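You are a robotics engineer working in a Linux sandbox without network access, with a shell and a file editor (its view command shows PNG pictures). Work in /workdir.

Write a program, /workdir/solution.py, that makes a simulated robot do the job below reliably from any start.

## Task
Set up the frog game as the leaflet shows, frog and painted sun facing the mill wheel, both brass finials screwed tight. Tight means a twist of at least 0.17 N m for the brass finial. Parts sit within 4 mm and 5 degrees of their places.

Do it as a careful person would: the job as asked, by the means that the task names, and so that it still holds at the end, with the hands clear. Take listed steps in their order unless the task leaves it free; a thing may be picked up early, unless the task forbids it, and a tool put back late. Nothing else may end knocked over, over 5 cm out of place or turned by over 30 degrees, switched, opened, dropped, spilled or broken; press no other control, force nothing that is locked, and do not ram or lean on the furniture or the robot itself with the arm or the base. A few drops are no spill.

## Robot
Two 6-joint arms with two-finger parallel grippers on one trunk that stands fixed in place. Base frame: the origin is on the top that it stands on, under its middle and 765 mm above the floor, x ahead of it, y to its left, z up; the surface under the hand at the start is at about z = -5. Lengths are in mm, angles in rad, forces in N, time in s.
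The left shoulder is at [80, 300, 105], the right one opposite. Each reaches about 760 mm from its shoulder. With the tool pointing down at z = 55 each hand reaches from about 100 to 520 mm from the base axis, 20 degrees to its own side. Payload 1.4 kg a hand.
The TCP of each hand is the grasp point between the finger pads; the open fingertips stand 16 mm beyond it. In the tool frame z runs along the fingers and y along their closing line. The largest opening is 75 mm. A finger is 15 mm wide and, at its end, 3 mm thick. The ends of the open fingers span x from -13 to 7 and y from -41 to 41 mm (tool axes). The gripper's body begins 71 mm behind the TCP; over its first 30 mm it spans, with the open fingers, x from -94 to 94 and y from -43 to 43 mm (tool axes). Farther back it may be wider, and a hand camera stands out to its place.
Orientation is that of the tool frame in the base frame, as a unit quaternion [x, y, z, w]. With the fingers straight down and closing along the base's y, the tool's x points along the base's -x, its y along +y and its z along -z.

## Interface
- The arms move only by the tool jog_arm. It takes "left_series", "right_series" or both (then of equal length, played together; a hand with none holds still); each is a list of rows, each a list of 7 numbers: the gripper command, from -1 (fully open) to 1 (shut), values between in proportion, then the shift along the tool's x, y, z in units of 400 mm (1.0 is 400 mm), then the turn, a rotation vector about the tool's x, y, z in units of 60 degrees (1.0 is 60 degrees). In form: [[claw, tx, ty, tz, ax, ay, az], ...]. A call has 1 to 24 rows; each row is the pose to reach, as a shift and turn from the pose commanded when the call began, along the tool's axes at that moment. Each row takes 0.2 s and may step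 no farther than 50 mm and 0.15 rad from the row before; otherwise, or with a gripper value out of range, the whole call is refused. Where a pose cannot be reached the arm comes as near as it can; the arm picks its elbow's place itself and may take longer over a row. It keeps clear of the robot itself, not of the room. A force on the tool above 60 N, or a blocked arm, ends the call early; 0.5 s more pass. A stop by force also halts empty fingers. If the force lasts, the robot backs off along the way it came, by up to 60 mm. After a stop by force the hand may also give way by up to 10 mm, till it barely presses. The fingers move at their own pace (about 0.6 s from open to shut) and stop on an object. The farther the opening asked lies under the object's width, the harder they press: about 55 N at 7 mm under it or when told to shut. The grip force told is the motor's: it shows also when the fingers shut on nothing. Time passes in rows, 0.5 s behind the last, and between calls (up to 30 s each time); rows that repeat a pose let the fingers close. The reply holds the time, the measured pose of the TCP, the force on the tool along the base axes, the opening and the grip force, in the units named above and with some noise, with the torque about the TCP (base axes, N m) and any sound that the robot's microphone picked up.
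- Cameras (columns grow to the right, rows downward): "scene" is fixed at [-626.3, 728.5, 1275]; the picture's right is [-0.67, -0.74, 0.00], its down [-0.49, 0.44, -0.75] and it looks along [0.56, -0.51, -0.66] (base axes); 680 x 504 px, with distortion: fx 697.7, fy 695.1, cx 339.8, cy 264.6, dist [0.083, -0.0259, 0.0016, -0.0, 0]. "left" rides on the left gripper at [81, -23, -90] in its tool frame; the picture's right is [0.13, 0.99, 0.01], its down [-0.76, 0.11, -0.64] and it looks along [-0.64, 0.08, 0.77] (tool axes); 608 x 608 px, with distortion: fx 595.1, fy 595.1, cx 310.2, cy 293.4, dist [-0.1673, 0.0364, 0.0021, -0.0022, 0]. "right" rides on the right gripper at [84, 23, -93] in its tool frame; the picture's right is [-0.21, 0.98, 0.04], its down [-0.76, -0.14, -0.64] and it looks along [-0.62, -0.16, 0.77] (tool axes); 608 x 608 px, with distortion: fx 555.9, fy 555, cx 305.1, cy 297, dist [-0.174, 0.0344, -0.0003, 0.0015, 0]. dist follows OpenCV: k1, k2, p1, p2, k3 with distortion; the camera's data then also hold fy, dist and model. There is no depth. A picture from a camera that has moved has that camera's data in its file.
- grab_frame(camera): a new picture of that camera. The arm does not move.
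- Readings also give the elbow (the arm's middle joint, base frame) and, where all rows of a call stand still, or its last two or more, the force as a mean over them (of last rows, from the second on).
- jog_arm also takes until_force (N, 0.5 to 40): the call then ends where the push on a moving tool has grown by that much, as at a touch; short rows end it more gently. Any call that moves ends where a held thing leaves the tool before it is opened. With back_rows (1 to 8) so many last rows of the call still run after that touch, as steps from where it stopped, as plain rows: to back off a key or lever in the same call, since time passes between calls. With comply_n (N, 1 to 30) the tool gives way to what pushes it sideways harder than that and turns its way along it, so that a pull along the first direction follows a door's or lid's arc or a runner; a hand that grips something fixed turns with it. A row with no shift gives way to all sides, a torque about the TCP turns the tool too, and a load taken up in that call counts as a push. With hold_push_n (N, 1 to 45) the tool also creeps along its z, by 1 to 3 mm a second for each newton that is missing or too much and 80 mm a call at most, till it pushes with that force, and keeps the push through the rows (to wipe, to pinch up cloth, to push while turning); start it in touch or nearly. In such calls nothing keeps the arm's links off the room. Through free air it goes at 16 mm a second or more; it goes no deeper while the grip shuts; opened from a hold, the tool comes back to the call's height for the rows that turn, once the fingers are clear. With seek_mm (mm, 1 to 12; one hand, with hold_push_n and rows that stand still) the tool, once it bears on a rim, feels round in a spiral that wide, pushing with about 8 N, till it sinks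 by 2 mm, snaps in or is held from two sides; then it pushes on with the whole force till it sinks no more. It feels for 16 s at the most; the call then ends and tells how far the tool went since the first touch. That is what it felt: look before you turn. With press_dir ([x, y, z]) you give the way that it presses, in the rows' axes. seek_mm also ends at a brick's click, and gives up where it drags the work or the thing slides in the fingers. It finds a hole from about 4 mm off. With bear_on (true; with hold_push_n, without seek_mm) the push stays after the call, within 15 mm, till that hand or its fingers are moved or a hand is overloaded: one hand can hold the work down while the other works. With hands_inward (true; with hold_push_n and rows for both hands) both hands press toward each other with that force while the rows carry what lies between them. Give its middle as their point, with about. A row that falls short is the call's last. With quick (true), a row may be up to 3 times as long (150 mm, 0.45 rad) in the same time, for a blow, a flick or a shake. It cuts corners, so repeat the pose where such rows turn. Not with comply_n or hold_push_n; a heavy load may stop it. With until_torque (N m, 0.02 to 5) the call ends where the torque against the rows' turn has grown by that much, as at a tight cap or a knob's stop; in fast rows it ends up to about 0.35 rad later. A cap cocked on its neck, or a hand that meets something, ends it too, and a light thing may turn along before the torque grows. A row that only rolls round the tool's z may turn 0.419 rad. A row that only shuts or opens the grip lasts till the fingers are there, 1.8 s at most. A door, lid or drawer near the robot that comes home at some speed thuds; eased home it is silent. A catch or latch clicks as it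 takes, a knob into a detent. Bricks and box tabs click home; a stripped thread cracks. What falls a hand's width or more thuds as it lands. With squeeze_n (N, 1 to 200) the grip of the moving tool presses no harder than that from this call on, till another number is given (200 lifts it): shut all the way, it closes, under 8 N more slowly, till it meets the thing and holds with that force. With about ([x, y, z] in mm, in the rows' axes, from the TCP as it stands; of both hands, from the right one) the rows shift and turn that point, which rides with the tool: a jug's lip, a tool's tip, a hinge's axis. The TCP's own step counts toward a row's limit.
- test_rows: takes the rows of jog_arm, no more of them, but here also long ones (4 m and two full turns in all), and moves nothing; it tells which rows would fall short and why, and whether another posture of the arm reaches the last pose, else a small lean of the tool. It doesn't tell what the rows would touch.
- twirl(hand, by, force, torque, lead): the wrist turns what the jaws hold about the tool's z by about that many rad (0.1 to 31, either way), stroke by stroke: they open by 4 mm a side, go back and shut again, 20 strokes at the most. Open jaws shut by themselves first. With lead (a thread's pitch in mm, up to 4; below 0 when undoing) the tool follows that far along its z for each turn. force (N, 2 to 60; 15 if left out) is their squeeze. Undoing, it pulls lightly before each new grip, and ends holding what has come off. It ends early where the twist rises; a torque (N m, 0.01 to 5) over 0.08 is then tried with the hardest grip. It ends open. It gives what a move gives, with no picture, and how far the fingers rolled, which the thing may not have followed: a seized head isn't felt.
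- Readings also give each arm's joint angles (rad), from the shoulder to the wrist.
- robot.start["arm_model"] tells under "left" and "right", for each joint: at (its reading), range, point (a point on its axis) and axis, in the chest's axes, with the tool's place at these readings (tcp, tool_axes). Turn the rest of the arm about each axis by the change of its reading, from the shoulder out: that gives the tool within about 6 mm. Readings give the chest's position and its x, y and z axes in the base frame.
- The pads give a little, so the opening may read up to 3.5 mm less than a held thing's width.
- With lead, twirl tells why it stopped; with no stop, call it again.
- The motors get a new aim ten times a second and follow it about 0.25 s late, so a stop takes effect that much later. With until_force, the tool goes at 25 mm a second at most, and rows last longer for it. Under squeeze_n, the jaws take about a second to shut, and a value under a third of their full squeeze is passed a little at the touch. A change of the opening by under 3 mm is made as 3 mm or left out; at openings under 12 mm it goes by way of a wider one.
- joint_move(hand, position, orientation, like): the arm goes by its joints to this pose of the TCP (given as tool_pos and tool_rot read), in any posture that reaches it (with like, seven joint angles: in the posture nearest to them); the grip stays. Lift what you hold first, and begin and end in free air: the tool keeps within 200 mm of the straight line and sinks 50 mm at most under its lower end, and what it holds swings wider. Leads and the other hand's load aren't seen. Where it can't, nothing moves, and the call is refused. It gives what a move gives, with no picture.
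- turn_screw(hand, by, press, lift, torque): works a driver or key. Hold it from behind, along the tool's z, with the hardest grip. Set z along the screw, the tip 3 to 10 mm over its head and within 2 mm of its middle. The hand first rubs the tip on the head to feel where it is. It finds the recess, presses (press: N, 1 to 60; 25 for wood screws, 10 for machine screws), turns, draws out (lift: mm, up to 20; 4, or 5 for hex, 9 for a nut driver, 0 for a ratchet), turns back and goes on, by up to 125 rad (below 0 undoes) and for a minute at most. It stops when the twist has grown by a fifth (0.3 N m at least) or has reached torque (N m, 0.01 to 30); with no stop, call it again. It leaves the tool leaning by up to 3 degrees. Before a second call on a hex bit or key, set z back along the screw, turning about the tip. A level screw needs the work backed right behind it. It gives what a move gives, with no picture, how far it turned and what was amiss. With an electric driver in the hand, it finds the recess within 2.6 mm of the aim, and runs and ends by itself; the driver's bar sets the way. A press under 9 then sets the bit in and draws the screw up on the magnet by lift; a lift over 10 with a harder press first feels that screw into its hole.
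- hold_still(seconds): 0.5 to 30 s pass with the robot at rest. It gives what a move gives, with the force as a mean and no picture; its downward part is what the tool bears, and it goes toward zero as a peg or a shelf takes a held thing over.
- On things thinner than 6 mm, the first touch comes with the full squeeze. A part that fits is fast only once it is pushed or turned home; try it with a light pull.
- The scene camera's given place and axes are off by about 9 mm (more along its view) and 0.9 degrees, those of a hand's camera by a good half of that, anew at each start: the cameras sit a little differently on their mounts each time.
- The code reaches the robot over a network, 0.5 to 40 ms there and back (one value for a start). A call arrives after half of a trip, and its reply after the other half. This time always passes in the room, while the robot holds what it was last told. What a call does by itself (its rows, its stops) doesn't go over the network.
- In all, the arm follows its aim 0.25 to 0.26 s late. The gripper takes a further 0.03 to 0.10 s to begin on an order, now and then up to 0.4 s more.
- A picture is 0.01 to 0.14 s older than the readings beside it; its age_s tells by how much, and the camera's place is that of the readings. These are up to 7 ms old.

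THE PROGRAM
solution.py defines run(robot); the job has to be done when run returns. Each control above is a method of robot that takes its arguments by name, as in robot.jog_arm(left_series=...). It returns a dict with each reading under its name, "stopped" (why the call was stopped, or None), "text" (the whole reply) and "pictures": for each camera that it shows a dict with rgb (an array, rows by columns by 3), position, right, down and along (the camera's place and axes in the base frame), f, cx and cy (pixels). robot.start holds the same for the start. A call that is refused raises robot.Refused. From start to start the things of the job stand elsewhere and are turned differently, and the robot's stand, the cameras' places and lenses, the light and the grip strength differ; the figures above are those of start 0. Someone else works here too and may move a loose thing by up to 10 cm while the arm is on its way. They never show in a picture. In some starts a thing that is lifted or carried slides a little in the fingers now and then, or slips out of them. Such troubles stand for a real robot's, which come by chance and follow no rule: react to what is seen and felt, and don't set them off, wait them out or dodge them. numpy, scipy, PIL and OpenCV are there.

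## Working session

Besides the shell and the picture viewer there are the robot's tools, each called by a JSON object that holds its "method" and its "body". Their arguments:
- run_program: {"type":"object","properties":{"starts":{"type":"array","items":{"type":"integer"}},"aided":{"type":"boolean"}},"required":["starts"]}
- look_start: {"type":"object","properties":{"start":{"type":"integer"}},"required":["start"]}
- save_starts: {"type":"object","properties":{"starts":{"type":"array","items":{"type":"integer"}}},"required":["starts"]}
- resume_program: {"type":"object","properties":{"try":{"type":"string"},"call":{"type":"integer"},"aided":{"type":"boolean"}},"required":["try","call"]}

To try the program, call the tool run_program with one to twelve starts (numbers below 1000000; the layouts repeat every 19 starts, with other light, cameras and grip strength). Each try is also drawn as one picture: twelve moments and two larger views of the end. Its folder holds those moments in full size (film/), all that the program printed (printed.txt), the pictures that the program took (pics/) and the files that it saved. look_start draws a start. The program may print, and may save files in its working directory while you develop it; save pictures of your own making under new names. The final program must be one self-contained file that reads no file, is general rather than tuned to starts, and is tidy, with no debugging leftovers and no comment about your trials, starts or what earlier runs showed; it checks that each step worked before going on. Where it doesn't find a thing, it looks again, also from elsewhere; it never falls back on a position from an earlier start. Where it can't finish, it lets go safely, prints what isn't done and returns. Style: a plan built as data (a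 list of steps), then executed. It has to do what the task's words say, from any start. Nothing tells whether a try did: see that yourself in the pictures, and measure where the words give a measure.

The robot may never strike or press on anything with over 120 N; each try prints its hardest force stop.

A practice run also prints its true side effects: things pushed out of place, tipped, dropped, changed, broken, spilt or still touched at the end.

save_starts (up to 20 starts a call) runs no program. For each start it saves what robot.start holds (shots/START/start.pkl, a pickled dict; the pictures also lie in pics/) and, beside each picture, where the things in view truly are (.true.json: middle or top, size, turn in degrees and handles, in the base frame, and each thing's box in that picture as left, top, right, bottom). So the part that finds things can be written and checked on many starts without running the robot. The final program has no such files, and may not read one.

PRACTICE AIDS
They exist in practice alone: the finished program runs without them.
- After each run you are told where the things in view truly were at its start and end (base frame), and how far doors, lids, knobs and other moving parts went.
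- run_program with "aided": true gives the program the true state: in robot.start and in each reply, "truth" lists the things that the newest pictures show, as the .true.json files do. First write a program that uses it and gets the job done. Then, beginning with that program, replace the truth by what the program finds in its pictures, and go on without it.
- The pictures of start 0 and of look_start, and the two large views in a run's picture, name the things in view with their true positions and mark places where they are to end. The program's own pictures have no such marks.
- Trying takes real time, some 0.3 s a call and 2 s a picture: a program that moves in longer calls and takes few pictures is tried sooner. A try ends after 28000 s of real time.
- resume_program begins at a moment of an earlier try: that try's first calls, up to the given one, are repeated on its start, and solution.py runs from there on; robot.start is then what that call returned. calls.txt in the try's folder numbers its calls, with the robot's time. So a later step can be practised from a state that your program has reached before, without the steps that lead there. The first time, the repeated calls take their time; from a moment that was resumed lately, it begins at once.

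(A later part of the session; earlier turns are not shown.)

```bash
cd /workdir && cat src/e_room.py
```

```text
# ---------------------------------------------------------------- keeping clear

OFF_LIMITS = [[(-60, -55, -20), (55, 55, 900)], [(475, 175, -20), (900, 900, 230)], [(560, 90, -20), (900, 900, 230)],
              [(300, 345, -20), (900, 900, 600)], [(370, 290, -20), (900, 900, 600)], [(30, -410, -20), (130, -190, 8)]]
UNSEEN_TABLE = [[(-100, -900, -20), (900, -400, 90)], [(200, -400, -20), (900, 230, 90)],
                [(170, -200, -20), (900, 220, 155)], [(510, -900, -20), (900, 900, 290)]]
UNSEEN_ROUND_CABINET = [[(-600, -650, -60), (400, 650, 23)], [(-280, 110, -60), (120, 430, 98)],
                        [(130, -480, -60), (400, 60, 233)]]
BEHIND_CABINET = [[(150, 150, -60), (400, 450, 15)]]
APPROACH, TILE, LINK_BALLS = 36.0, 40.0, 14
DIRECT_LIMIT, STOP_COST = 3.0, 1.5
FOLDED = np.array([-0.65, 1.8, 1.4])
LOOKING = np.array([tool_rot(*angles) for angles in itertools.product(
    np.arange(-180, 180, 15) * DEG, np.arange(0, 71, 14) * DEG, np.arange(-110, 111, 22) * DEG)])


@dataclass(eq=False)
class Thing:
    kind: Kind
    pose: np.ndarray
    seat: np.ndarray = None

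    @property
    def middle(self):
        return apply(self.pose, self.kind.solid.middle)

    @property
    def rests(self):
        """The ways in which it can lie, each as near to its present pose as its symmetry allows."""
        return np.array([max((rest @ twin for twin in self.kind.twins), key=lambda r: r[2, :3] @ self.pose[2, :3])
                         for rest in self.kind.rests[:self.kind.stable]])


@dataclass
class Pick:
    """A way to take a grip: the fingers come askew, so that the thing turns as they shut, and with room to spare."""
    skew: np.ndarray
    spare: int
    cost: float


@dataclass
class Move:
    """A grip on a thing, and the pose to bring it to: the goal of this number, or a stop if there is none."""
    grip: np.ndarray
    width: int
    pick: Pick
    pose: np.ndarray
    goal: int
    cost: float


PICKS = [Pick(np.eye(4), 12, 0), Pick(np.eye(4), 7, 0.5)] + sorted(
    (Pick(about(PAD * Z, turn([x, 0, z], 10 * DEG)), 14 + 3 * (abs(x) + abs(z)), 1.2 * (x * x + z * z) ** 0.6)
     for x in range(-2, 3) for z in range(-2, 3) if 0 < abs(x) + abs(z) < 4), key=lambda pick: pick.cost)


def box_distance(points, bounds):
    out = np.maximum(bounds[0] - points, points - bounds[1])
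    return np.linalg.norm(out.clip(0), axis=-1) + out.max(-1).clip(None, 0)


def arm_balls(arm, joints, width, laden):
    """Centres and radii of balls that fill the hand with its load, and then the arm's links."""
    shoulder, elbow, pitch, wrist, tool = arm.links(joints)
    camera = apply(arm.mount, CAMERA_MIDDLE)
    balls = [gripper_balls(width), [(*camera, 23)], [(*(u * camera + (1 - u) * np.array([-10, 0, -110])), 16)
                                                   for u in (0.3, 0.65)]]
    if laden and arm.load:
        balls.append(np.c_[apply(arm.held, arm.load.kind.balls[:, :3]), arm.load.kind.balls[:, 3]])
    chain = [(tool, np.vstack(balls)), (pitch, [(-68, 0, 74, 40), (-62, 0, 52, 37), (0, 0, 0, 42), (0, 0, 40, 40)]),
             (elbow, [(-60, 0, z, 40) for z in range(0, 241, 48)]),
             (shoulder, [(0, 0, z, 48) for z in range(104, 265, 53)])]
    centres = [np.asarray(b)[:, :3] @ np.swapaxes(f[..., :3, :3], -1, -2) + f[..., None, :3, 3] for f, b in chain]
    return np.concatenate(centres, -2).astype(np.float32), np.concatenate([np.asarray(b)[:, 3] for _, b in chain])


class Room:
    """What is known to stand on the table.  `haunts` are the places where a missing thing may stand."""

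    FAR = 40.0

    def __init__(self, arms):
        self.arms = arms
        self.things, self.haunts = [], []
        self.keep_out(np.eye(4), UNSEEN_TABLE)
        self.table = 0.0
        self.random = np.random.default_rng(0)

    def keep_out(self, pose, boxes):
        """Sets the zones that the arms stay out of, beside those that are always off limits."""
        self.zones = [(np.eye(4), np.array(b)) for b in OFF_LIMITS] + [(pose, np.array(b)) for b in boxes]

    def of(self, name):
        return [t for t in self.things if t.kind.name == name]

    def screens(self, point, skip=()):
        """The things that may hide something at a point."""
        return [(t.kind.solid, t.pose, 0.7) for t in self.things
                if t not in skip and np.linalg.norm(t.middle - point) < 60 + 2.5 * t.kind.solid.radius]

    def level(self, points):
        """The height of whatever bears a thing that lies at each of the points."""
        points = np.asarray(points)
        height = np.full(points.shape[:-1], self.table)
        for thing in self.things:
            if thing.kind.name in BEARERS:
                over = (np.abs(apply(inv(thing.pose), points)[..., :2]) < thing.kind.bounds[0, 1, :2]).all(-1)
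                height = np.where(over, np.maximum(height, thing.pose[2, 3]), height)
        return height

    def by_board(self, point):
        """Whether a point is on the board or close beside it."""
        return any(box_distance(apply(inv(board.pose), point), board.kind.bounds[0]) < 55 for board in self.of("board"))

    def jammed(self, thing):
        """Whether a thing is a fork that stands crosswise in a holder of the board."""
        return thing.kind.name == "fork" and any(
            np.linalg.norm(pose[:3, 3] - FORK_HOLDERS, axis=1).min() < 16 and pose[2, 2] > 0.95 and abs(pose[0, 0]) < 0.7
            for pose in (inv(board.pose) @ thing.pose for board in self.of("board")))

    def bare(self, eye, points):
        """Whether the points show from an eye past the big things."""
        return ~np.any([t.kind.solid.hides(apply(inv(t.pose), points), apply(inv(t.pose), eye))
                        for t in self.things if np.ptp(t.kind.solid.corners[:, 2]) > 60 < t.kind.solid.radius], 0)

    def spots(self, centre=(0, 0), radius=np.inf, step=TILE):
        """A grid of places on the table, within the right arm's reach, where a part could lie."""
        cabinet = self.of("cabinet")[0].pose
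        grid = block(np.arange(-420, 200, step), np.arange(-540, 500, step), [0])
        spots = apply(cabinet, grid[box_distance(grid, np.array(BEHIND_CABINET[0])) > 20])
        far = np.linalg.norm(spots[:, :2] - self.arms[0].base[:2], axis=1)
        spots = spots[(far > 110) & (far < 660) & (spots[:, 0] > -60) & (np.hypot(*(spots[:, :2] - centre[:2]).T) < radius)]
        return np.c_[spots[:, :2], self.level(spots)]

    def boxes(self, skip=()):
        held = [arm.load for arm in self.arms]
        return [(t.pose, b) for t in self.things + self.haunts if t not in [*skip, *held] for b in t.kind.bounds]

    def distance(self, points, radii, boxes):
        """How far balls stay from the boxes, up to FAR."""
        flat, reach = points.reshape(-1, 3), np.broadcast_to(radii, points.shape[:-1]).ravel()
        apart = np.full(len(flat), self.FAR, np.float32)
        low, high = flat.T - (reach + self.FAR), flat.T + (reach + self.FAR)
        least, most = low.min(1), high.max(1)
        for pose, bounds in boxes:
            corners = apply(pose, block(*bounds.T))
            a, b = corners.min(0), corners.max(0)
            if (a < most).all() and (b > least).all():
                near = np.flatnonzero(low[2] < b[2])
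                for k in (0, 1):
                    near = near[(low[k, near] < b[k]) & (high[k, near] > a[k])]
                apart[near] = np.minimum(apart[near], box_distance(apply(inv(pose), flat[near]), bounds) - reach[near])
        return apart.reshape(points.shape[:-1])

    def clearance(self, arm, joints, width=None, skip=()):
        """The least distance of the arm from everything else, for each row of joints.

        With a width, it is that of the empty hand opened so far, with the other arm out of the way.
        """
        joints = np.reshape(joints, (-1, 6))
        if not 0 < len(joints) <= 1000:
            return np.concatenate([[]] + [self.clearance(arm, joints[k:k + 1000], width, skip) for k in range(0, len(joints), 1000)])
        points, radii = arm_balls(arm, joints, round(width or arm.width), width is None)
        bulk = radii > 15
        apart = np.minimum(self.distance(points, radii, self.boxes(skip)), points[..., 2] - radii - self.table)
        apart[:, radii > 0] = apart[:, radii > 0].clip(None, self.distance(points[:, radii > 0], radii[radii > 0], self.zones))
        apart -= 4 * bulk
        hand = slice(0, len(radii) - LINK_BALLS)
        column = np.hypot(*(points[:, hand, :2] - arm.base[:2]).T).T - 62
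        apart[:, hand] = np.minimum(apart[:, hand], np.maximum(column, points[:, hand, 2] - 160) - radii[hand])
        least = apart.min(1)
        front = np.flatnonzero(bulk[hand])[-3:]
        own = np.linalg.norm(points[:, front, None] - points[:, None, -8:], axis=-1) - radii[front, None] - radii[-8:]
        least = np.min([least, own.min((1, 2)) + 10, arm.camera_room(joints)], 0)
        for other in self.arms:
            if other is not arm and width is None:
                centres, sizes = arm_balls(other, other.joints, round(other.width), True)
                centres, sizes = np.vstack([centres, other.base]), np.r_[sizes, 70]
                near = (np.linalg.norm(centres[:, None] - points[:, 0], axis=-1) < 420).any(0)
                between_arms = cdist(points[near].reshape(-1, 3), centres) - sizes
                least[near] = np.minimum(least[near], (between_arms.min(1).reshape(-1, len(radii)) - radii).min(1) - 45)
        return least

    def route(self, arm, goal, margin, dead_ends):
        """Rows of joints from the present one to `goal`, with room to spare and round the dead ends, or None."""
        start = arm.joints
        ends = self.clearance(arm, [start, goal])
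        end_points = arm.forward(np.array([start, goal]))[:, :3, 3]

        def free(a, b):
            way = np.linspace(a, b, int(effort(a, b) / 0.035) + 2)
            from_ends = np.linalg.norm(arm.forward(way)[:, None, :3, 3] - end_points, axis=-1)
            needed = np.minimum(margin, (np.minimum(ends, margin) - 1.5 + 0.15 * from_ends).min(1))
            return all(effort(way, end).min() > 0.25 for end in dead_ends) and (self.clearance(arm, way) >= needed).all()

        def raised(joints):
            lifts = [arm.solve(shift(0, 0, up) @ arm.forward(joints)) for up in (40, 90)]
            fold = FOLDED - joints[1:4]
            bends = [(-0.15, 0, 0), (-0.35, 0, 0), (-0.3, -0.2, 0), (-0.6, 0, 0), (-0.4, 0.3, -0.3), fold / 2, fold]
            return [q for q, room in lifts if room > 0.02] + [
                np.clip(joints + [0, *bend, 0, 0], *(arm.range.T + arm.offset + [[0.03], [-0.03]])) for bend in bends]

        if free(start, goal):
            return [start, goal]
        around = (start + goal) / 2 + self.random.normal(size=(150, 6)) * [0.4, 0.35, 0.35, 0.4, 0.3, 0.5] - [0, 0.3, 0, 0, 0, 0]
        around = around[arm.solve(arm.forward(around))[1] > 0.05]
        nodes = np.vstack([raised(start), raised(goal), around])
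        nodes = np.vstack([start, nodes[self.clearance(arm, nodes) > margin][:60], goal])
        lengths, checked = effort(nodes[:, None], nodes) + 0.15, {}
        lengths[0, -1] = np.inf
        for _ in range(500):
            total, before = dijkstra(lengths, indices=0, return_predecessors=True)
            if not np.isfinite(total[-1]):
                break
            path = [len(nodes) - 1]
            while path[0]:
                path.insert(0, before[path[0]])
            for leg in zip(path, path[1:]):
                if leg not in checked:
                    checked[leg] = free(*nodes[list(leg)])
                if not checked[leg]:
                    lengths[leg] = np.inf
                    break
            else:
                return list(nodes[path])
        return None

    def in_sight(self, arm, eyes, point, skip=()):
        """For each eye, how much of what lies at a point is left in view by things and the other arm."""
        other, = (a for a in self.arms if a is not arm)
        spots = point + 8 * np.vstack([np.eye(3), -np.eye(3)[:2]])
        if other.load:
            outline = apply(other.load.pose, other.load.kind.balls[:, :3])
            far = np.linalg.norm((outline - point) * [1, 1, 2], axis=1)
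            spots = self.random.permutation(outline[far < far.min() + 35])[:16]
        lines = spots[:, None] + np.linspace(0.25, 1, 18)[:, None, None, None] ** 2 * (eyes - spots[:, None])
        centres, sizes = arm_balls(other, other.joints, round(other.width), False)
        apart = (cdist(lines.reshape(-1, 3), centres) - sizes).min(1).reshape(lines.shape[:-1])
        return (np.minimum(apart, self.distance(lines, 0.0, self.boxes(skip))).min(0) > 1).mean(0)

    def vantages(self, arm, point, distance, skip=(), steep=0.5):
        """Joints from which the hand's camera sees `point` just beyond the fingertips, the sides
        from which it then looks, and the share that is hidden."""
        rots = LOOKING.copy()
        sight = arm.mount[:3, 3] + distance * unit(np.array([0, 0, 50]) - arm.mount[:3, 3])
        rots[:, :3, 3] = point - rots[:, :3, :3] @ sight
        joints, room = arm.solve(rots)
        eyes = (rots @ arm.mount)[:, :3, 3]
        good = np.flatnonzero((room > 0.08) & (joints[:, 1] > -0.5) & (unit(eyes - point)[:, 2] > steep))
        good = good[::len(good) // 150 + 1]
        good = good[self.clearance(arm, joints[good]) > 22]
        hidden = 1 - self.in_sight(arm, eyes[good], point, skip) if len(good) else np.zeros(0)
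        return joints[good], unit(eyes[good] - point), hidden

    # ------------------------------------------------------------ grips

    def hand_costs(self, arm, thing, tools, opening, wanted):
        """The cost of bringing the hand through several poses (the first axis); infinite where it can't be done."""
        costs, opening = np.full(wanted.shape, np.inf), np.broadcast_to(opening, wanted.shape)[wanted]
        joints, room = arm.solve(np.array(tools)[:, wanted])
        room = room.min(0)
        own = np.where(room > 0.04, 0.06 / room.clip(0.02), np.inf)
        for width, stage in itertools.product(np.unique(opening), joints):
            left = np.isfinite(own) & (opening == width)
            clear = self.clearance(arm, stage[left], min(width, OPEN_WIDTH), [thing])
            own[left] += np.where(clear > -2, 0.7 / (1 + clear.clip(0)) ** 1.3 - 1.5 * clear.clip(None, 0), np.inf)
        costs[wanted] = own
        return costs

    def grip_costs(self, arm, thing, poses, above, wanted=True, pick=PICKS[0]):
        """The cost of each grip on a thing at each of some poses.

        The hand must be able to come and go along its fingers, and to hold the thing at the poses `above` that one.
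        """
        kind, poses = thing.kind, np.reshape(poses, (-1, 1, 4, 4))
        tools = poses @ kind.grips @ pick.skew
        stages = [tools @ shift(0, 0, -back) for back in (0, APPROACH / 2, APPROACH)]
        stages += [shift(0, 0, a) @ tools if np.isscalar(a) else poses @ a @ kind.grips for a in above]
        return self.hand_costs(arm, thing, stages, kind.widths + pick.spare, wanted & (tools[..., 2, 2] < -0.1))

    def pick_costs(self, arm, thing, shunned):
        """The cost of each grip on a thing where it lies, and the best way to take that grip."""
        kind, costs = thing.kind, []
        for pick in PICKS:
            wanted = np.min(costs, 0) > pick.cost + 0.3 if costs else True
            costs.append(self.grip_costs(arm, thing, thing.pose, [kind.rise], wanted, pick)[0] + pick.cost)
            for k in np.flatnonzero(np.isfinite(costs[-1])):
                if not kind.admits(kind.grips[k] @ pick.skew, min(kind.widths[k] + pick.spare, OPEN_WIDTH) - 3):
                    costs[-1][k] = np.inf
        unlucky = sum(2 * np.exp(-(np.linalg.norm(rotvec(inv(tool) @ thing.pose @ kind.grips), axis=1) / 0.3) ** 2)
                      for tool in shunned)
        return np.min(costs, 0) + kind.costs + unlucky, np.argmin(costs, 0)

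    def free_spots(self, arm, thing):
        """A few places in easy reach where a thing can be set down for a new grip."""
        cabinet, radius = self.of("cabinet")[0].pose, thing.kind.solid.radius
        spots = self.spots(step=20.0)
        spots = spots[(np.abs(apply(inv(cabinet), spots)[:, 1]) < 400) & (spots[:, 0] > 40) & (spots[:, 2] < self.table + 30)]
        flat = np.ptp(self.level(spots[:, None] + lathe((radius, 0), sides=12)), axis=1) < 1
        upright = [(pose, b) for pose, b in self.boxes([thing]) if apply(pose, block(*b.T))[:, 2].max() > self.table + 12]
        clear = self.distance(spots + 10 * Z, radius, self.zones + upright)
        costs = np.abs(np.linalg.norm(spots[:, :2] - arm.base[:2], axis=1) - 290) / 5 - clear.clip(None, 30)
        chosen = []
        for k in np.argsort(costs):
            if clear[k] > 3 and flat[k] and all(np.linalg.norm(spots[k] - s) > 90 for s in chosen):
                chosen.append(spots[k])
        return chosen

    def stops(self, arm, thing, rests, count):
        """Poses in which a thing could rest at a few free places."""
        return np.reshape([shift(spot) @ turn(Z, yaw * DEG) @ rest for spot in self.free_spots(arm, thing)[:count]
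                           for yaw in range(0, 360, 20) for rest in rests], (-1, 4, 4))

    def way_down(self, arm):
        """A pose of the tool that sets its load down at a free place, as it will stay if that can be done; or None."""
        for rests in (arm.load.rests, arm.load.kind.rests):
            tools = self.stops(arm, arm.load, rests, 3) @ inv(arm.held)
            stages = [tools, tools @ shift(0, 0, -APPROACH), shift(0, 0, arm.load.kind.rise) @ tools]
            costs = self.hand_costs(arm, arm.load, stages, round(arm.width) + 12, tools[:, 2, 2] < -0.1)
            if np.isfinite(costs).any():
                return tools[costs.argmin()]
        return None

    def next_move(self, arm, thing, goals, above, shunned=()):
        """The grip to take now, and the pose to bring the thing to: a goal, or a stop for a new grip; or None."""
        kind = thing.kind
        now, picks = self.pick_costs(arm, thing, shunned)
        if not np.isfinite(now).any():
            raise Trouble(f"the {kind.name} can't be gripped where it is")
        last = self.grip_costs(arm, thing, goals, above) + 4 * np.abs(goals[:, 2, 1:2])
        poses, total = goals, now + last
        upright_or_same = thing.rests[list({0, np.argmax(thing.rests[:, 2, :3] @ thing.pose[2, :3])})]
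        for limit, count, rests in ((DIRECT_LIMIT, 4, upright_or_same), (4 * DIRECT_LIMIT, 2, thing.rests)):
            if total.min() > limit and kind.small:
                stops = self.stops(arm, thing, rests, count)
                costs = self.grip_costs(arm, thing, stops, [20])
                onward = STOP_COST + (costs + last.min(0) + kind.costs).min(1)
                for _ in range(2):
                    by_grip = (costs + onward[:, None]).min(0, initial=np.inf)
                    onward = np.minimum(onward, STOP_COST + (costs + by_grip + kind.costs).min(1))
                poses = np.concatenate([poses, stops])
                total = np.vstack([total, now + costs + onward[:, None]])
        if not np.isfinite(total.min()):
            return None
        pose, grip = np.unravel_index(total.argmin(), total.shape)
        return Move(kind.grips[grip], kind.widths[grip], PICKS[picks[grip]], poses[pose],
                    pose if pose < len(goals) else None, total.min())


def effort(a, b):
    return np.linalg.norm((a - b) * [1, 1, 0.8, 0.6, 0.5, 0.4], axis=-1)


def stretch(joints):
    """How near the elbow is to straight, where the readings are least true."""
    return (1.05 - joints[..., 2]).clip(0)
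```

```bash
cd /workdir && cat src/h_fit.py
```

```text
# ---------------------------------------------------------------- handling the parts

KNOB, KNOB_WIDTH, THREAD_PITCH = 21.0, 25, 1.4
FENCE_CORNER, FENCE_TAB = 132.3 * X, -12.0 * Z


def in_place(thing, goal, slack=1.0):
    """Whether a thing fills the shape that it would have at a goal, a little more closely than the task asks."""
    solid, off = thing.kind.solid, inv(goal) @ thing.pose
    moved = apply(off, solid.middle) - solid.middle
    return (np.linalg.norm(goal[:3, :3] @ moved * [1, 1, 1.4]) < slack * 3.4
            and solid.distance(apply(off, solid.corners) - moved).max() < slack * (0.6 + 2.5 * DEG * solid.radius))


def leaning(angle, height):
    """The panel over its seat, with its top leaning toward the sun's side."""
    return shift(0, 0, height) @ turn(X, -angle)


def rearing(angle, height, back=2.0):
    """A fence over its seat, with its tall end raised."""
    return shift(-back, 0, height) @ about(FENCE_CORNER, turn(Y, -angle))


class Fitter(Scout):
    """Takes parts with the right hand and fits them while the left hand watches.

    Seats, and the poses that a held part is steered through, are in the cabinet's frame.
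    """

    taken_from = None

    # ------------------------------------------------------------ taking and leaving

    def take(self, thing, move):
        arm, kind = self.right, thing.kind
        grip = move.grip @ move.pick.skew
        arm.set_width(move.width + move.pick.spare)
        self.travel_to(arm, thing.pose @ grip @ shift(0, 0, -APPROACH))
        arm.settle(thing.pose @ grip @ shift(0, 0, -APPROACH), PAD * Z, 1.0, 2)
        view, doubt, screens = self.picture(arm), spread_about(grip, spread(1.0, 0.6)), self.room.screens(thing.middle, [thing])
        starts = [shift(view.pose[:3, :3] @ off) @ thing.pose for off in block((-2.5, 0, 2.5), (-2.5, 0, 2.5), [0])]
        fit = max((fit_solid([view], kind.solid, thing.pose, doubt, screens, (12, 8, 5, 3, 2, 2), 0.1, start)
                   for start in starts), key=lambda f: f.score)
        trace(' take', kind.name, move.width, fit.score, fit.shown, (inv(thing.pose @ grip) @ fit.pose @ grip)[:3, 3])
        keep_fit([view], kind.name, fit)
        if fit.score < 0.3 and fit.shown > 30:
            raise Trouble(f"the {kind.name} has moved")
        thing.pose = fit.pose
        arm.glide([thing.pose @ grip], 9.0, 2)
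        off = apply(inv(thing.pose @ grip) @ arm.tool, PAD * Z) - PAD * Z
        if np.linalg.norm(off) < 5:
            arm.grip(0, squeeze_n=200)
        trace('  shut', arm.width, off)
        if not -4.9 < arm.width - move.width < 3.1:
            self.let_go(move.width + move.pick.spare)
            raise Trouble(f"the fingers missed the {kind.name}")
        arm.load, arm.held, self.taken_from = thing, shift(-off[0], 0, -off[2]) @ inv(move.grip), thing.pose
        gripped = arm.tool
        if not (self.rock_out() if self.room.jammed(thing) else self.lift()):
            arm.glide([gripped], 5.0)
            self.let_go(move.width + move.pick.spare)
            raise Trouble(f"the {kind.name} is stuck")

    def unwedge(self):
        """Frees a panel that is jammed in one slot of the rack because its other end stands beside the other slot.

        That end, the lower one, is raised over its slot and swung into line, as far as the arm reaches.
        """
        arm, panel = self.right, self.right.load.pose
        side, tool = np.sign(panel[2, 0]), arm.tool
        slot = apply(panel, (70 * side, 0, 10))
        askew = sum(np.arctan(np.tan(heading(rack.pose) - heading(panel))) for rack in self.room.of("rack"))
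        raised = shift(3 * Z) @ about(slot, turn(panel[:3, 1], side * 12 * DEG)) @ tool
        tools = [raised, about(slot, turn(Z, np.clip(askew, -8 * DEG, 8 * DEG))) @ raised]
        if arm.solve(shift(0, 0, arm.load.kind.rise) @ tools)[1].min() > 0:
            arm.glide(tools, 4.0, 2, 1.0 * Z)
            trace('  unwedged', askew / DEG, arm.tool[:3, 3] - tools[1][:3, 3], rotvec(arm.tool @ inv(tools[1])) / DEG)

    def rock_out(self):
        """Rocks a jammed fork in its holder, pulling against the board's weight.  Gives whether it came free."""
        arm, fork = self.right, self.right.load.pose
        rocking = np.array([about(apply(fork, -7 * Z), turn(fork[:3, 0], angle * DEG)) @ arm.tool
                            for angle in (10, -10, 10, -10, 10, -10, 0)])
        for height in np.arange(0, 60, 2).clip(None, 28):
            arm.glide(shift(0, 0, height) @ rocking, 24.0, 2, 1.5 * Z)
            trace('  rock', height, arm.tool[2, 3] - rocking[-1, 2, 3] - height, arm.width)
            if height >= 24 and arm.tool[2, 3] > rocking[-1, 2, 3] + height - 0.5:
                return True
        return False

    def lift(self):
        """Raises the held part, twisting it to and fro and pulling harder where it sticks.  Gives whether it came free."""
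        arm, kind = self.right, self.right.load.kind
        if kind.name == "panel" and 1 * DEG < abs(arm.load.pose[2, 0]) < 5 * DEG:
            self.unwedge()
        top, middle = shift(0, 0, kind.rise) @ arm.tool, arm.load.middle
        twists = [about(middle, turn(Z, angle * DEG)) @ top for angle in (4, -4, 3, -3, 1.5)]
        for pull in (0, 0.5, 1.5, 3, 4.5, 7):
            arm.glide([tool for tool in twists if pull and arm.solve(tool)[1] > -0.05] + [top], 8.0, 2, pull * Z)
            trace('  lift', pull, arm.tool[:3, 3] - top[:3, 3])
            if arm.tool[2, 3] > top[2, 3] - 7:
                arm.burden = pull
                arm.weigh()
                trace('  weight', arm.burden, arm.width)
                return True
        return False

    def let_go(self, width):
        """Opens the fingers and draws them back."""
        arm = self.right
        arm.load = None
        arm.relax()
        arm.grip(width, squeeze_n=200)
        back = arm.tool @ shift(0, 0, -APPROACH)
        axis = unit(np.cross(back[:3, 3] - arm.base, Z))
        arm.glide([about(back[:3, 3], turn(axis, arm.least_turn(back, back[:3, 3], axis))) @ back])

    def set_down(self, tool):
        arm = self.right
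        self.travel_to(arm, shift(0, 0, arm.load.kind.rise) @ tool)
        arm.settle(shift(0, 0, arm.load.kind.rise) @ tool, PAD * Z, 1.5, 2)
        arm.glide([shift(0, 0, -3) @ tool], 4.0, 2, -arm.burden * Z)
        trace('  set down', arm.tool[:3, 3] - tool[:3, 3])
        self.let_go(arm.width + 12)

    # ------------------------------------------------------------ steering a held part

    def holding(self, pose):
        """The pose of the tool that holds the part at a pose."""
        return self.cabinet.pose @ pose @ inv(self.right.held)

    def miss(self, pose, point):
        """How far a point of the held part is from where a pose puts it."""
        return apply(inv(self.cabinet.pose) @ self.right.tool @ self.right.held, point) - apply(pose, point)

    def locate_load(self, views, spans, mark=None):
        """Corrects the pose of the held part to where the views show it against the cabinet.

        It is sought in ever wider spans till it fits well.  Gives the fit's weight.
        """
        arm, thing = self.right, self.right.load
        wobbles = [0.1 if self.anchor(view, mark) else 1.5 if view.arm is arm else 6.0 for view in views]
        best = Fit(thing.pose, 0.0, 0.0)
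        for span in spans:
            swings = np.arange(-int(span / 1.5), int(span / 1.5) + 1) * 3 / thing.kind.solid.radius
            axes, give = ([Y], (0.15, 0.5, 0.15)) if span < 6 else ([X, Y, Z], (0.3, 0.5, 0.3))
            poses = [arm.tool @ about(PAD * Z, turn(axis, swing)) @ arm.held for swing in swings for axis in axes]
            doubt = spread_about(inv(arm.held) @ shift(PAD * Z), min(span, 6) * spread(0.5, give))
            fit = find_solid(views, thing.kind.solid, poses, span, doubt, self.room.screens(thing.middle, [thing]), wobbles)
            trace('   locate', span, wobbles, fit.score, int(fit.shown), fit.pose[:3, 3] - thing.pose[:3, 3], rotvec(inv(arm.tool) @ fit.pose @ inv(arm.held)) / DEG, np.abs(fit.slips).max(initial=0))
            keep_fit(views, thing.kind.name, fit)
            if fit.weight > best.weight + 0.08:
                best = fit
            if best.weight > 0.6:
                break
        if best.weight > 0.35:
            thing.pose, arm.held = best.pose, inv(arm.tool) @ best.pose
        return best.weight

    def approach(self, pose, tip, mark=None):
        """Brings the held part to a pose and finds it there from three sides; the left hand stays to watch."""
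        arm, held, point = self.right, self.right.held, apply(pose, tip) * [0.9, 0.9, 0.6]
        self.travel_to(arm, self.holding(pose))
        views, best_place = [self.watch(self.left, point, 260)], self.left.joints
        views.append(self.watch(self.left, point, 260, views))
        if self.move_cabinet(views, 6):
            raise Trouble("the cabinet has moved")
        if self.locate_load(views + [self.picture(arm)], (3, 8, 15), mark) < 0.4:
            raise Trouble(f"the {arm.load.kind.name} is not to be seen in the fingers")
        if np.greater(gap(inv(held), inv(arm.held)), (8, 5 * DEG)).any():
            raise Trouble(f"the {arm.load.kind.name} has slid in the fingers")
        self.travel(self.left, best_place)
        arm.glide([self.holding(pose)], 5.0)

    def hover(self, pose, tip, mark=None):
        """Holds the part still at a pose, with its tip true to half a millimetre."""
        arm = self.right
        arm.glide([self.holding(pose)], 5.0)
        for _ in range(5):
            arm.settle(self.holding(pose), apply(arm.held, tip), 0.7, 3)
            self.locate_load([self.picture(a) for a in self.arms], (1, 8), mark)
            trace('  hover', self.miss(pose, tip), rotvec(arm.tool @ inv(self.holding(pose))) / DEG)
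            if np.linalg.norm(self.miss(pose, tip) * [1, 1, 0.2]) < 0.6:
                break

    def dip(self, mouth, tip, depth):
        """Lowers the hovering part till its tip would be `depth` below the mouth of its seat."""
        arm = self.right
        for height in (3, 1, -2, -depth):
            aim = self.holding(shift(0, 0, height) @ mouth)
            arm.glide([aim], 2.0)
            arm.trim(aim, apply(arm.held, tip), np.full(3, 0.5 * (height > 0)))
        trace('  dip', self.miss(mouth, tip))

    def enter(self, mouth, tip, mark=None, sunk=3.0, before=0):
        """Gets the tip of the held part into its seat, aiming a millimetre aside the second time.

        At the pose `mouth` the tip is level with the seat's rim.
        """
        self.approach(shift(-before, 0, 10) @ mouth, tip, mark)
        for aim in (mouth, shift(*unit(self.room.random.normal(size=2)), 0) @ mouth):
            self.hover(shift(0, 0, 6) @ aim, tip, mark)
            self.dip(aim, tip, 6)
            for size in (0.6, 1.0, 0):
                if self.miss(mouth, tip)[2] < -sunk:
                    return
                self.right.shake(self.holding(shift(0, 0, -6) @ mouth), size)
                trace('  shaken', self.miss(mouth, tip))
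            self.right.glide([self.holding(shift(0, 0, 10) @ mouth)], 5.0)
        raise Trouble(f"the {self.right.load.kind.name} finds no way into its seat")

    def lower(self, seat):
        """Takes the entered part down till it stops, wiggling and pushing it where it binds."""
        arm, stuck = self.right, 0
        height = self.miss(seat, np.zeros(3))[2]
        while stuck < (4 if height > 1 else 1):
            aim = self.holding(shift(0, 0, max(height - 7, -4)) @ seat)
            if stuck or height < 4:
                arm.shake(aim, 1.0, -(1 + 2 * stuck) * Z)
            else:
                arm.glide([aim], 4.0)
            now = self.miss(seat, np.zeros(3))[2]
            height, stuck = now, stuck + 1 if now > height - 2 else 0
        trace('  lowered', stuck, self.miss(seat, np.zeros(3)), rotvec(arm.tool @ inv(self.holding(seat))) / DEG)
        self.let_go(arm.width + 12)

    # ------------------------------------------------------------ the ways in which parts go in

    def plug(self, seat):
        """Sets a part's peg, pins or axle straight down into its seat."""
        arm, depth = self.right, self.right.load.kind.depth
        joints, room = arm.solve(self.holding(seat))
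        if room < 0 or self.room.clearance(arm, joints, arm.width + 6, [arm.load]) < -4:
            raise Trouble(f"the {arm.load.kind.name} sits too far askew in the fingers")
        self.enter(shift(0, 0, depth) @ seat, -depth * seat[2, :3])
        self.lower(seat)

    def post_at(self, seat):
        return min(self.room.of("post"), key=lambda post: gap(post.pose, self.cabinet.pose @ seat)[0])

    def slide_fence(self, seat):
        """Sets the tall end's corner into the post's groove, levels the fence on the way down, and plugs its tab."""
        arm = self.right
        corner = apply(self.cabinet.pose @ seat @ rearing(0, 110), FENCE_CORNER)
        angle = max(6 * DEG, arm.least_turn(self.holding(seat @ rearing(0, 110)), corner, -self.cabinet.pose[:3, 1]))
        self.enter(seat @ rearing(angle, POST_HEIGHT), FENCE_CORNER, self.post_at(seat), before=12)
        for share, height in ((1, 80), (0.7, 60), (0.3, 40), (0, 22)):
            arm.glide([self.holding(seat @ rearing(share * angle, height, -2))], 5.0)
            trace('  slide', angle / DEG, self.miss(seat @ rearing(share * angle, height, 0), FENCE_CORNER))
        self.enter(seat @ shift(-FENCE_TAB), FENCE_TAB)
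        self.lower(seat)

    def slide_panel(self, seat):
        """Rests the leaning panel in the mouths of both grooves, since the hand can't hold it upright so high."""
        arm, ends = self.right, mirrored(115 * X + 3 * Y, X)
        over = self.cabinet.pose @ seat @ leaning(0, 112)
        lean = max(16 * DEG, arm.least_turn(over @ inv(arm.held), over[:3, 3], -over[:3, 0]))
        self.approach(shift(-18 * X) @ seat @ leaning(lean, 112), np.zeros(3))
        for aside in (0, 1, -1, 2, -2):
            self.hover(seat @ shift(aside * X) @ leaning(lean, 108), np.zeros(3))
            self.dip(seat @ shift(aside * X) @ leaning(lean, 102), np.zeros(3), 10)
            arm.shake(self.holding(seat @ leaning(lean, 92)))
            trace('  ends', lean / DEG, *self.miss(seat, ends))
            if self.miss(seat, ends)[:, 2].max() < POST_HEIGHT - 2.5:
                mark(self, 'mouths')
                return self.erect_panel(seat, lean)
            arm.glide([self.holding(seat @ leaning(lean, 112))], 5.0)
        raise Trouble("the panel finds no way into the grooves")

    def erect_panel(self, seat, lean):
        """Stands the leaning panel up between the loosened fingers, and lets it down the grooves in a light grip."""
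        arm, along = self.right, (self.cabinet.pose @ seat)[:3, 0]
        rising = [(angle, np.interp(angle, (12, 40), (93, 96))) for angle in np.linspace(lean / DEG, 12, 8)]
        sinking = [(8, 90), (2, 84), (-4, 78), (-4, 70), (-2, 50), (-2, -3)]
        arm.load, arm.burden = None, 0.0
        arm.glide([self.holding(seat @ leaning(lean, rising[0][1]))])
        arm.held = arm.held @ shift(0, 0, max(0, apply(inv(arm.held), PAD * Z)[2] - PANEL_GRIP - 2))
        tools = [self.holding(seat @ leaning(angle * DEG, height)) for angle, height in rising + sinking]
        twisted = max(arm.least_turn(tool, apply(tool, PAD * Z), -along) for tool in tools)
        tools = [about(apply(tool, PAD * Z), turn(along, -twisted * min(1, k / 7))) @ tool for k, tool in enumerate(tools)]
        arm.grip(12 + 17 * np.sin(twisted))
        arm.glide(tools[:8], 5.0, 2)
        arm.grip(0, squeeze_n=4)
        trace('  erect', twisted / DEG, arm.width, arm.tool[:3, 3] - tools[7][:3, 3])
        if arm.width > 3:
            arm.glide(tools[8:], 7.0)
        trace('  slid', arm.width, arm.tool[:3, 3] - tools[-1][:3, 3])
        self.let_go(36)

    def strokes(self, knob):
        """Poses of the tool against a finial's knob at a point, clockwise over the widest angle in easy reach."""
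        arm, best = self.right, []
        yaws = np.arctan2(*(knob - arm.base)[1::-1]) + np.arange(72, -73, -4) * DEG
        for pitch in np.arange(44, 70, 4) * DEG:
            tools = np.array([tool_rot(yaw, pitch) @ shift(0, 0, -PAD) for yaw in yaws])
            joints, room = arm.solve(shift(knob) @ tools)
            free = (room > 0.06) & (joints[:, 2] > min(0.85, joints[:, 2].max() - 0.28))
            free[free] = self.room.clearance(arm, joints[free], KNOB_WIDTH + 10, self.room.of("finial")) > 3
            runs = [[k for k, _ in run] for clear, run in itertools.groupby(enumerate(free), lambda f: f[1]) if clear]
            best = max([best] + [tools[run][max(0, len(run) - 31) // 2:][:31] for run in runs], key=len)
        if len(best) < 6:
            raise Trouble("the hand has no room to turn the finial")
        return best

    def lag(self):
        """How far the right hand is held back from turning clockwise."""
        return -rotvec(self.right.commanded @ inv(self.right.read))[2]

    def set_on_stud(self, seat):
        self.enter(seat @ shift(0, 0, STUD), np.zeros(3), self.post_at(seat), 1.0)
        self.let_go(KNOB_WIDTH + 12)

    def screw_down(self, finial, seat):
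        """Turns a finial down its stud, stroke by stroke, till it withstands a firm twist."""
        arm, lowest = self.right, apply(self.cabinet.pose @ seat, KNOB * Z)
        finial.pose = shift(*lowest[:2], finial.pose[2, 3])
        stroke = self.strokes(apply(finial.pose, KNOB * Z))
        tools, asides, place = finial.pose @ shift(KNOB * Z) @ stroke, np.zeros(2), len(stroke) // 2
        arm.set_width(KNOB_WIDTH + 14)
        self.travel_to(arm, tools[place] @ shift(0, 0, -APPROACH))
        arm.glide([tools[place]], 9.0)
        try:
            for count in range(10 * 90 // len(stroke)):
                arm.glide(tools[place::-1], 44.0, 1)
                arm.grip(0, squeeze_n=18)
                asides[0] += 0.6 * self.side_pull(tools[0])
                arm.glide(shift(-3 * Z) @ tools, 32.0, 1)
                asides[1] += 0.6 * self.side_pull(tools[-1])
                trace('  stroke', len(tools), arm.width, self.lag() / DEG, apply(arm.tool, PAD * Z) - lowest, asides)
                if (count % 4 == 3 or self.lag() > 0.9 * DEG) and self.tighten(tools):
                    return
                arm.grip(KNOB_WIDTH + 10)
                finial.pose[2, 3] = max(finial.pose[2, 3] - THREAD_PITCH * len(stroke) / 90, lowest[2] - KNOB)
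                tools = finial.pose @ shift(KNOB * Z) @ stroke @ [shift(y * Y) for y in np.linspace(*asides, len(stroke))]
                place = np.argmin([gap(arm.tool, tool)[1] for tool in tools])
            raise Trouble("the finial does not go tight")
        finally:
            self.let_go(KNOB_WIDTH + 12)

    def side_pull(self, aim):
        """How far the gripped finial has drawn the hand from its aim, along the closing line."""
        arm = self.right
        off = apply(arm.tool, PAD * Z) - apply(aim, PAD * Z)
        if abs(arm.width - KNOB_WIDTH) > 4 or np.linalg.norm(off[:2]) > 10:
            trace('  off', arm.width, off)
            raise Trouble("the fingers are off the finial")
        return off @ arm.tool[:3, 1]

    def tighten(self, tools):
        """Twists the finial in the hardest grip.  Gives whether it held the hand back by well over the twist asked for."""
        arm, middle = self.right, len(tools) // 2
        arm.grip(KNOB_WIDTH + 10)
        arm.glide(tools[:middle - 3:-1], 44.0)
        arm.shake(tools[middle - 2])
        arm.grip(0, squeeze_n=200)
        for angle in range(3, 28, 2):
            arm.glide([about(apply(tools[0], PAD * Z), turn(Z, -angle * DEG)) @ tools[middle - 2]], 5.0, 1)
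            trace('  tighten', angle, self.lag() / DEG, arm.torque)
            if self.lag() > 2.2 * DEG or (angle > 4 and self.lag() < 0.9 * DEG):
                break
        return self.lag() > 2.2 * DEG


# ---------------------------------------------------------------- the plan

@dataclass
class Way:
    """How a part goes in: the Fitter's method, the poses against its seat of which the hand must reach one
    with a firm grip, and those against that one which it must reach as well."""
    method: object
    goals: tuple = (np.eye(4),)
    above: tuple = ()


@dataclass
class Step:
    words: str
    part: str
    seat: np.ndarray
    way: Way


PLUG, SCREW = Way(Fitter.plug), Way(Fitter.set_on_stud)
BETWEEN_POSTS = Way(Fitter.slide_panel, [leaning(a * DEG, 92) for a in range(18, 52, 3)], [20])
DOWN_THE_POST = Way(Fitter.slide_fence, above=[24, rearing(24 * DEG, 110)])
PLAN = [
    Step("the frog, facing the mill wheel", "frog", shift(0, 0, 0), PLUG),
    Step("the right mill fork", "fork", shift(-85, -27, 0), PLUG),
    Step("the left mill fork", "fork", shift(-85, 27, 0), PLUG),
    Step("the mill wheel", "wheel", shift(-85, 0, 24), PLUG),
    Step("the right bridge", "bridge", shift(-85, -80, 0) @ turn(Z, 90 * DEG), PLUG),
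    Step("the left bridge", "bridge", shift(-85, 80, 0) @ turn(Z, 90 * DEG), PLUG),
    Step("the right post", "post", shift(110, -125, 0), PLUG),
    Step("the left post", "post", shift(110, 125, 0), PLUG),
    Step("the panel, its sun facing the mill wheel", "panel", shift(110, 0, 0) @ turn(Z, 90 * DEG), BETWEEN_POSTS),
    Step("the right fence", "fence", shift(-30, -125, 0), DOWN_THE_POST),
    Step("the left fence", "fence", shift(-30, 125, 0), DOWN_THE_POST),
    Step("the right finial, screwed tight", "finial", shift(110, -125, POST_HEIGHT), SCREW),
    Step("the left finial, screwed tight", "finial", shift(110, 125, POST_HEIGHT), SCREW),
]
```

```bash
cd /workdir && cat src/i_job.py dev.py ex13.py; ls runs | grep ^053
```

```text
# ---------------------------------------------------------------- carrying it out

ATTEMPTS = 12


class Worker(Fitter):
    """Carries out steps, checks them and tries again where they fail."""

    def loose(self, name):
        """A part of a kind that is not yet in its place."""
        things = [thing for thing in self.room.of(name) if thing.seat is None]
        if not things:
            return self.seek(name, [*self.room.of("board"), self.cabinet][0].middle)
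        return min(things, key=lambda t: np.linalg.norm(t.middle - self.right.base) - 10 * self.room.level(t.middle))

    def sight(self, thing, seat, views):
        """Fits a part to the views, starting from a seat."""
        thing.pose = goal = self.cabinet.pose @ seat
        fit = find_solid(views, thing.kind.solid, goal, 4, spread(1.0, 1.0), self.room.screens(thing.middle, [thing]))
        thing.pose = fit.pose
        trace(' sits', thing.kind.name, ''.join(v.arm.name[0] for v in views), fit.weight, int(fit.shown), in_place(thing, goal), (inv(goal) @ fit.pose)[:3, 3], rotvec(inv(goal) @ fit.pose) / DEG)
        keep_fit(views, thing.kind.name, fit)
        return fit

    def sits(self, thing, seat):
        """Whether the cameras, as they stand, show a part in a seat."""
        views = [view for view in map(self.picture, self.arms) if self.anchor(view)]
        return self.sight(thing, seat, views).weight > 0.45 and in_place(thing, self.cabinet.pose @ seat)

    def put_aside(self, thing):
        """Moves a part away from the board, onto the bare table."""
        self.examine(thing)
        stops = [stop for stop in self.room.stops(self.right, thing, thing.rests, 4) if not self.room.by_board(stop[:3, 3])]
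        move = stops and self.room.next_move(self.right, thing, np.array(stops), [thing.kind.rise])
        if move:
            self.take(thing, move)
            self.set_down(move.pose @ move.grip)

    def choose(self, step, thing, shunned):
        """The next move of a part, the step whose seat it makes for, and that seat as the part will be turned in it.

        Where no grips bring it to its own seat, it goes to the free one of its fellow, to be gripped anew there.
        """
        free = [s for s in PLAN if s.part == step.part and all(t.seat is not s.seat for t in self.room.things)]
        for aim in sorted(free, key=lambda s: s is not step):
            seats = [aim.seat @ twin for twin in thing.kind.twins]
            goals = np.array([self.cabinet.pose @ seat @ goal for goal in aim.way.goals for seat in seats])
            move = self.room.next_move(self.right, thing, goals, aim.way.above or [thing.kind.rise], shunned)
            if move:
                return move, aim, None if move.goal is None else seats[move.goal % len(seats)]
        raise Trouble(f"no grip brings the {step.part} to its place")

    def attempt(self, step, thing, shunned):
        """Takes a part one move nearer to its seat.  Gives whether it is seen to sit there."""
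        self.examine(thing)
        if step.way is SCREW and gap(thing.pose, self.cabinet.pose @ step.seat)[0] < 1.5 * STUD:
            self.screw_down(thing, step.seat)
            self.examine(thing)
            return in_place(thing, self.cabinet.pose @ step.seat)
        if in_place(thing, self.cabinet.pose @ step.seat):
            return True
        for wheel in self.room.of("wheel"):
            if self.room.jammed(thing) and self.room.by_board(wheel.middle):
                self.put_aside(wheel)  # It would roll off the shaken board.
        move, aim, seat = self.choose(step, thing, shunned)
        trace(' move', move.goal, move.cost, move.pick.cost, aim.words)
        shunned.append(thing.pose @ move.grip)
        self.take(thing, move)
        shunned.pop()
        if seat is None:
            self.set_down(move.pose @ move.grip)
            return False
        mark(self, 'held')
        self.fit(step.way, seat)
        return aim is step and step.way is not SCREW and self.sits(thing, step.seat)

    def fit(self, way, seat):
        """Fits the held part, beginning anew where that is cut short while the hand still holds it."""
        for tries_left in reversed(range(4 if self.right.load.kind.small else 7)):
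            try:
                return way.method(self, seat)
            except Trouble as trouble:
                trace('AGAIN', trouble)
                if isinstance(trouble, Lost) or not (self.right.load and tries_left):
                    raise
                self.stand_by(self.left)

    def free_hand(self):
        """Puts down what the hand still holds: at a free place, or else where it was taken from."""
        arm = self.right
        if arm.load:
            self.stand_by(self.left)
            tool = self.room.way_down(arm) if arm.load.kind.small else None
            self.set_down(self.taken_from @ inv(arm.held) if tool is None else tool)

    def miss_part(self, thing, seat):
        """Strikes a lost part from the room, and notes where it may stand: where it last stood, or in its seat."""
        stood = self.taken_from if thing is self.right.load else thing.pose
        self.room.things.remove(thing)
        self.room.haunts = [Thing(thing.kind, pose) for pose in (stood, self.cabinet.pose @ seat)]
        if thing is self.right.load:
            with contextlib.suppress(Trouble):
                self.let_go(OPEN_WIDTH / 2)

    def carry_out(self, step):
        thing, missing, shunned, why = None, None, [], "it does not go in"
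        for _ in range(ATTEMPTS):
            try:
                self.free_hand()
                if missing:
                    found = self.seek(missing.kind.name, missing.middle)
                    thing, missing = found if missing is thing else thing, None
                thing = thing or self.loose(step.part)
                if self.attempt(step, thing, shunned):
                    thing.seat, thing.pose = step.seat, self.cabinet.pose @ step.seat
                    return
            except Lost as lost:
                trace('LOST', lost)
                missing, why = lost.thing, lost
                self.miss_part(missing, step.seat)
            except Trouble as trouble:
                trace('TROUBLE', trouble)
                why = trouble
        raise Trouble(why)

    def work_off(self, to_do):
        """Carries out a list of steps in order, striking each from it once it is done."""
        while to_do:
            self.carry_out(to_do[0])
            to_do.pop(0)

    def review(self, plan):
        """Looks the game over from several sides.  Gives the steps whose parts are seen to have left their seats."""
        views, undone = [], []
        self.stand_by(self.left)
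        for _ in range(4):
            views.append(self.watch(self.right, 30 * Z, 380, views, 0.45))
            self.anchor(views[-1])
        for step in plan:
            thing, = (thing for thing in self.room.things if thing.seat is step.seat)
            fit, goal = self.sight(thing, step.seat, views), self.cabinet.pose @ step.seat
            if fit.shown > 150 and (fit.score < 0.25 or fit.score > 0.6 and not in_place(thing, goal, 1.5)):
                thing.seat = None
                undone.append(step)
            thing.pose = goal
        return undone

    def park(self):
        for action in (self.free_hand, lambda: self.stand_by(self.left), lambda: self.stand_by(self.right)):
            with contextlib.suppress(Trouble):
                action()


def run(robot):
    worker, to_do = Worker(robot), list(PLAN)
    try:
        worker.calibrate()
        worker.take_stock()
        worker.work_off(to_do)
        to_do += worker.review(PLAN)
        worker.work_off(to_do)
    except Exception as trouble:
        print(f"Stopped: {trouble}.")
    worker.park()
    print("Not done: " + "; ".join(step.words for step in to_do) if to_do else "The frog game is set up.")

import pickle, time, sys, traceback
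np.set_printoptions(precision=2, suppress=True, linewidth=200)
def undump(name):
    out,kw=pickle.load(open(name,'rb')); V=[]
    for d in out:
        v=View.__new__(View); v.__dict__.update(d); v.cache={}; v.arm=None; v.screens=[]; V.append(v)
    return V,kw
SEATS=[(s.part,s.seat) for s in PLAN]
LOG=sys.stdout; SPY=None; META=None
def trace(*a):
    def f(x):
        if isinstance(x,(float,np.floating)): return '%.2f'%x
        if isinstance(x,tuple): return '('+' '.join(map(f,x))+')'
        if isinstance(x,np.ndarray) and x.ndim==1: return '['+' '.join('%.1f'%y for y in x)+']'
        return str(x)
    LOG.write(('%d '%SPY.n if SPY else '')+' '.join(map(f,a))+'\n'); LOG.flush()
def slim(v):
    d={k:x for k,x in v.__dict__.items() if k not in('cache','arm','screens','rgb')}; d['hand']=v.arm.name; d['tools']=[s[1] for s in v.screens]; d['widths']=[a.width for a in (W_[0].arms if W_ else []) if a is not v.arm]; return d
def keep(*a):
    if META: pickle.dump(a,META); META.flush()
def keep_view(v): v.n=SPY.n if SPY else 0; keep('view',v.n,slim(v))
def keep_fit(views,name,fit): keep('fit',SPY.n if SPY else 0,[slim(v) for v in views],name,fit.pose,fit.slips,fit.score,[(t.kind.name,t.pose) for t in W_[0].room.things] if W_ else [])
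ARMKEYS=('held','burden','droop','offset','sag','play','stand','mount','told_mount','finger_mount','lash','claw','commanded')
W_=[]
def save_state(w,name):
    pickle.dump(dict(arms={a.name:{k:getattr(a,k) for k in ARMKEYS} for a in w.arms},things=[(t.kind.name,t.pose,t.seat) for t in w.room.things],zones=w.room.zones,table=w.room.table,home=w.taken_from,
      loads={a.name:(w.room.things.index(a.load),a.held) for a in w.arms if a.load}),open(name,'wb'))
def mark(w,tag):
    if SPY: save_state(w,'s%d.pkl'%SPY.n); trace('##',tag)
def load_state(w,name):
    s=pickle.load(open(name,'rb'))
    for a in w.arms: a.__dict__.update(s['arms'][a.name]); a.motors=None; a.note(w.robot.start)
    w.room.things=[Thing(KINDS[n],p,None if q is None else [x.seat for x in PLAN if x.part==n and np.allclose(x.seat,q,atol=2)][0]) for n,p,q in s['things']]; w.room.zones=s['zones']; w.room.table=s['table']; w.cabinet=w.room.of('cabinet')[0]; w.taken_from=s.get('home')
    for a in w.arms:
        if a.name in s['loads']: i,h=s['loads'][a.name]; a.load,a.held=w.room.things[i],h
class Spy:
    def __init__(s,robot): s.robot=robot; s.start=robot.start; s.Refused=robot.Refused; s.n=0
    def __getattr__(s,name):
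        def call(**k):
            r=getattr(s.robot,name)(**k); s.n+=1
            odd=[l[:200] for l in r['text'].split('\n') if 'reach' in l or l.strip() and not l.startswith(('left','right','time_s','chest','truth','picture','Picture'))] if name!='grab_frame' else []
            if odd or r['stopped']: trace('!',str(r['stopped'])[:90],odd if not r['stopped'] else odd[1:])
            if name=='grab_frame' and 'truth' in r: keep('truth',s.n,[{k:t.get(k) for k in('name','centre','yaw','tilt','foot_top_z')} for t in r['truth']])
            return r
        return call
def run(robot):
    global LOG,SPY,META
    robot=SPY=Spy(robot); LOG=open('log.txt','w'); META=open('meta.pkl','wb')
    try: main(robot)
    except Exception: trace(traceback.format_exc()); print(traceback.format_exc()[-100:])
def resumed(robot,name):
    robot.start['pictures']=pickle.load(open('/workdir/shots/0/start.pkl','rb'))['pictures']
    w=Worker(robot); load_state(w,'/workdir/runs/'+name); W_.append(w)
    n=name.split('/s')[-1][:-4]; SPY.n=int(n) if n.isdigit() else 0
    return w
def fresh(robot):
    w=Worker(robot); W_.append(w); w.calibrate(); w.take_stock(); return w
def steps(w,which,go_on=False):
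    for k in which:
        mark(w,'step %d %s'%(k,PLAN[k].part))
        try: w.carry_out(PLAN[k])
        except Trouble as e:
            trace('FAILED',k,e); print('FAILED',k,e)
            if not go_on: break
    else:
        if k==12:
            mark(w,'review'); u=[s.words for s in w.review(PLAN)]; trace('REVIEW',u); print('review',u)
    mark(w,'end'); w.park()
def main(robot):
    steps(fresh(robot),range(13))
053_start76
053_start80
053_start81
053_start85
053_start87
053_start88
053_start90
053_start92
053_start93
```

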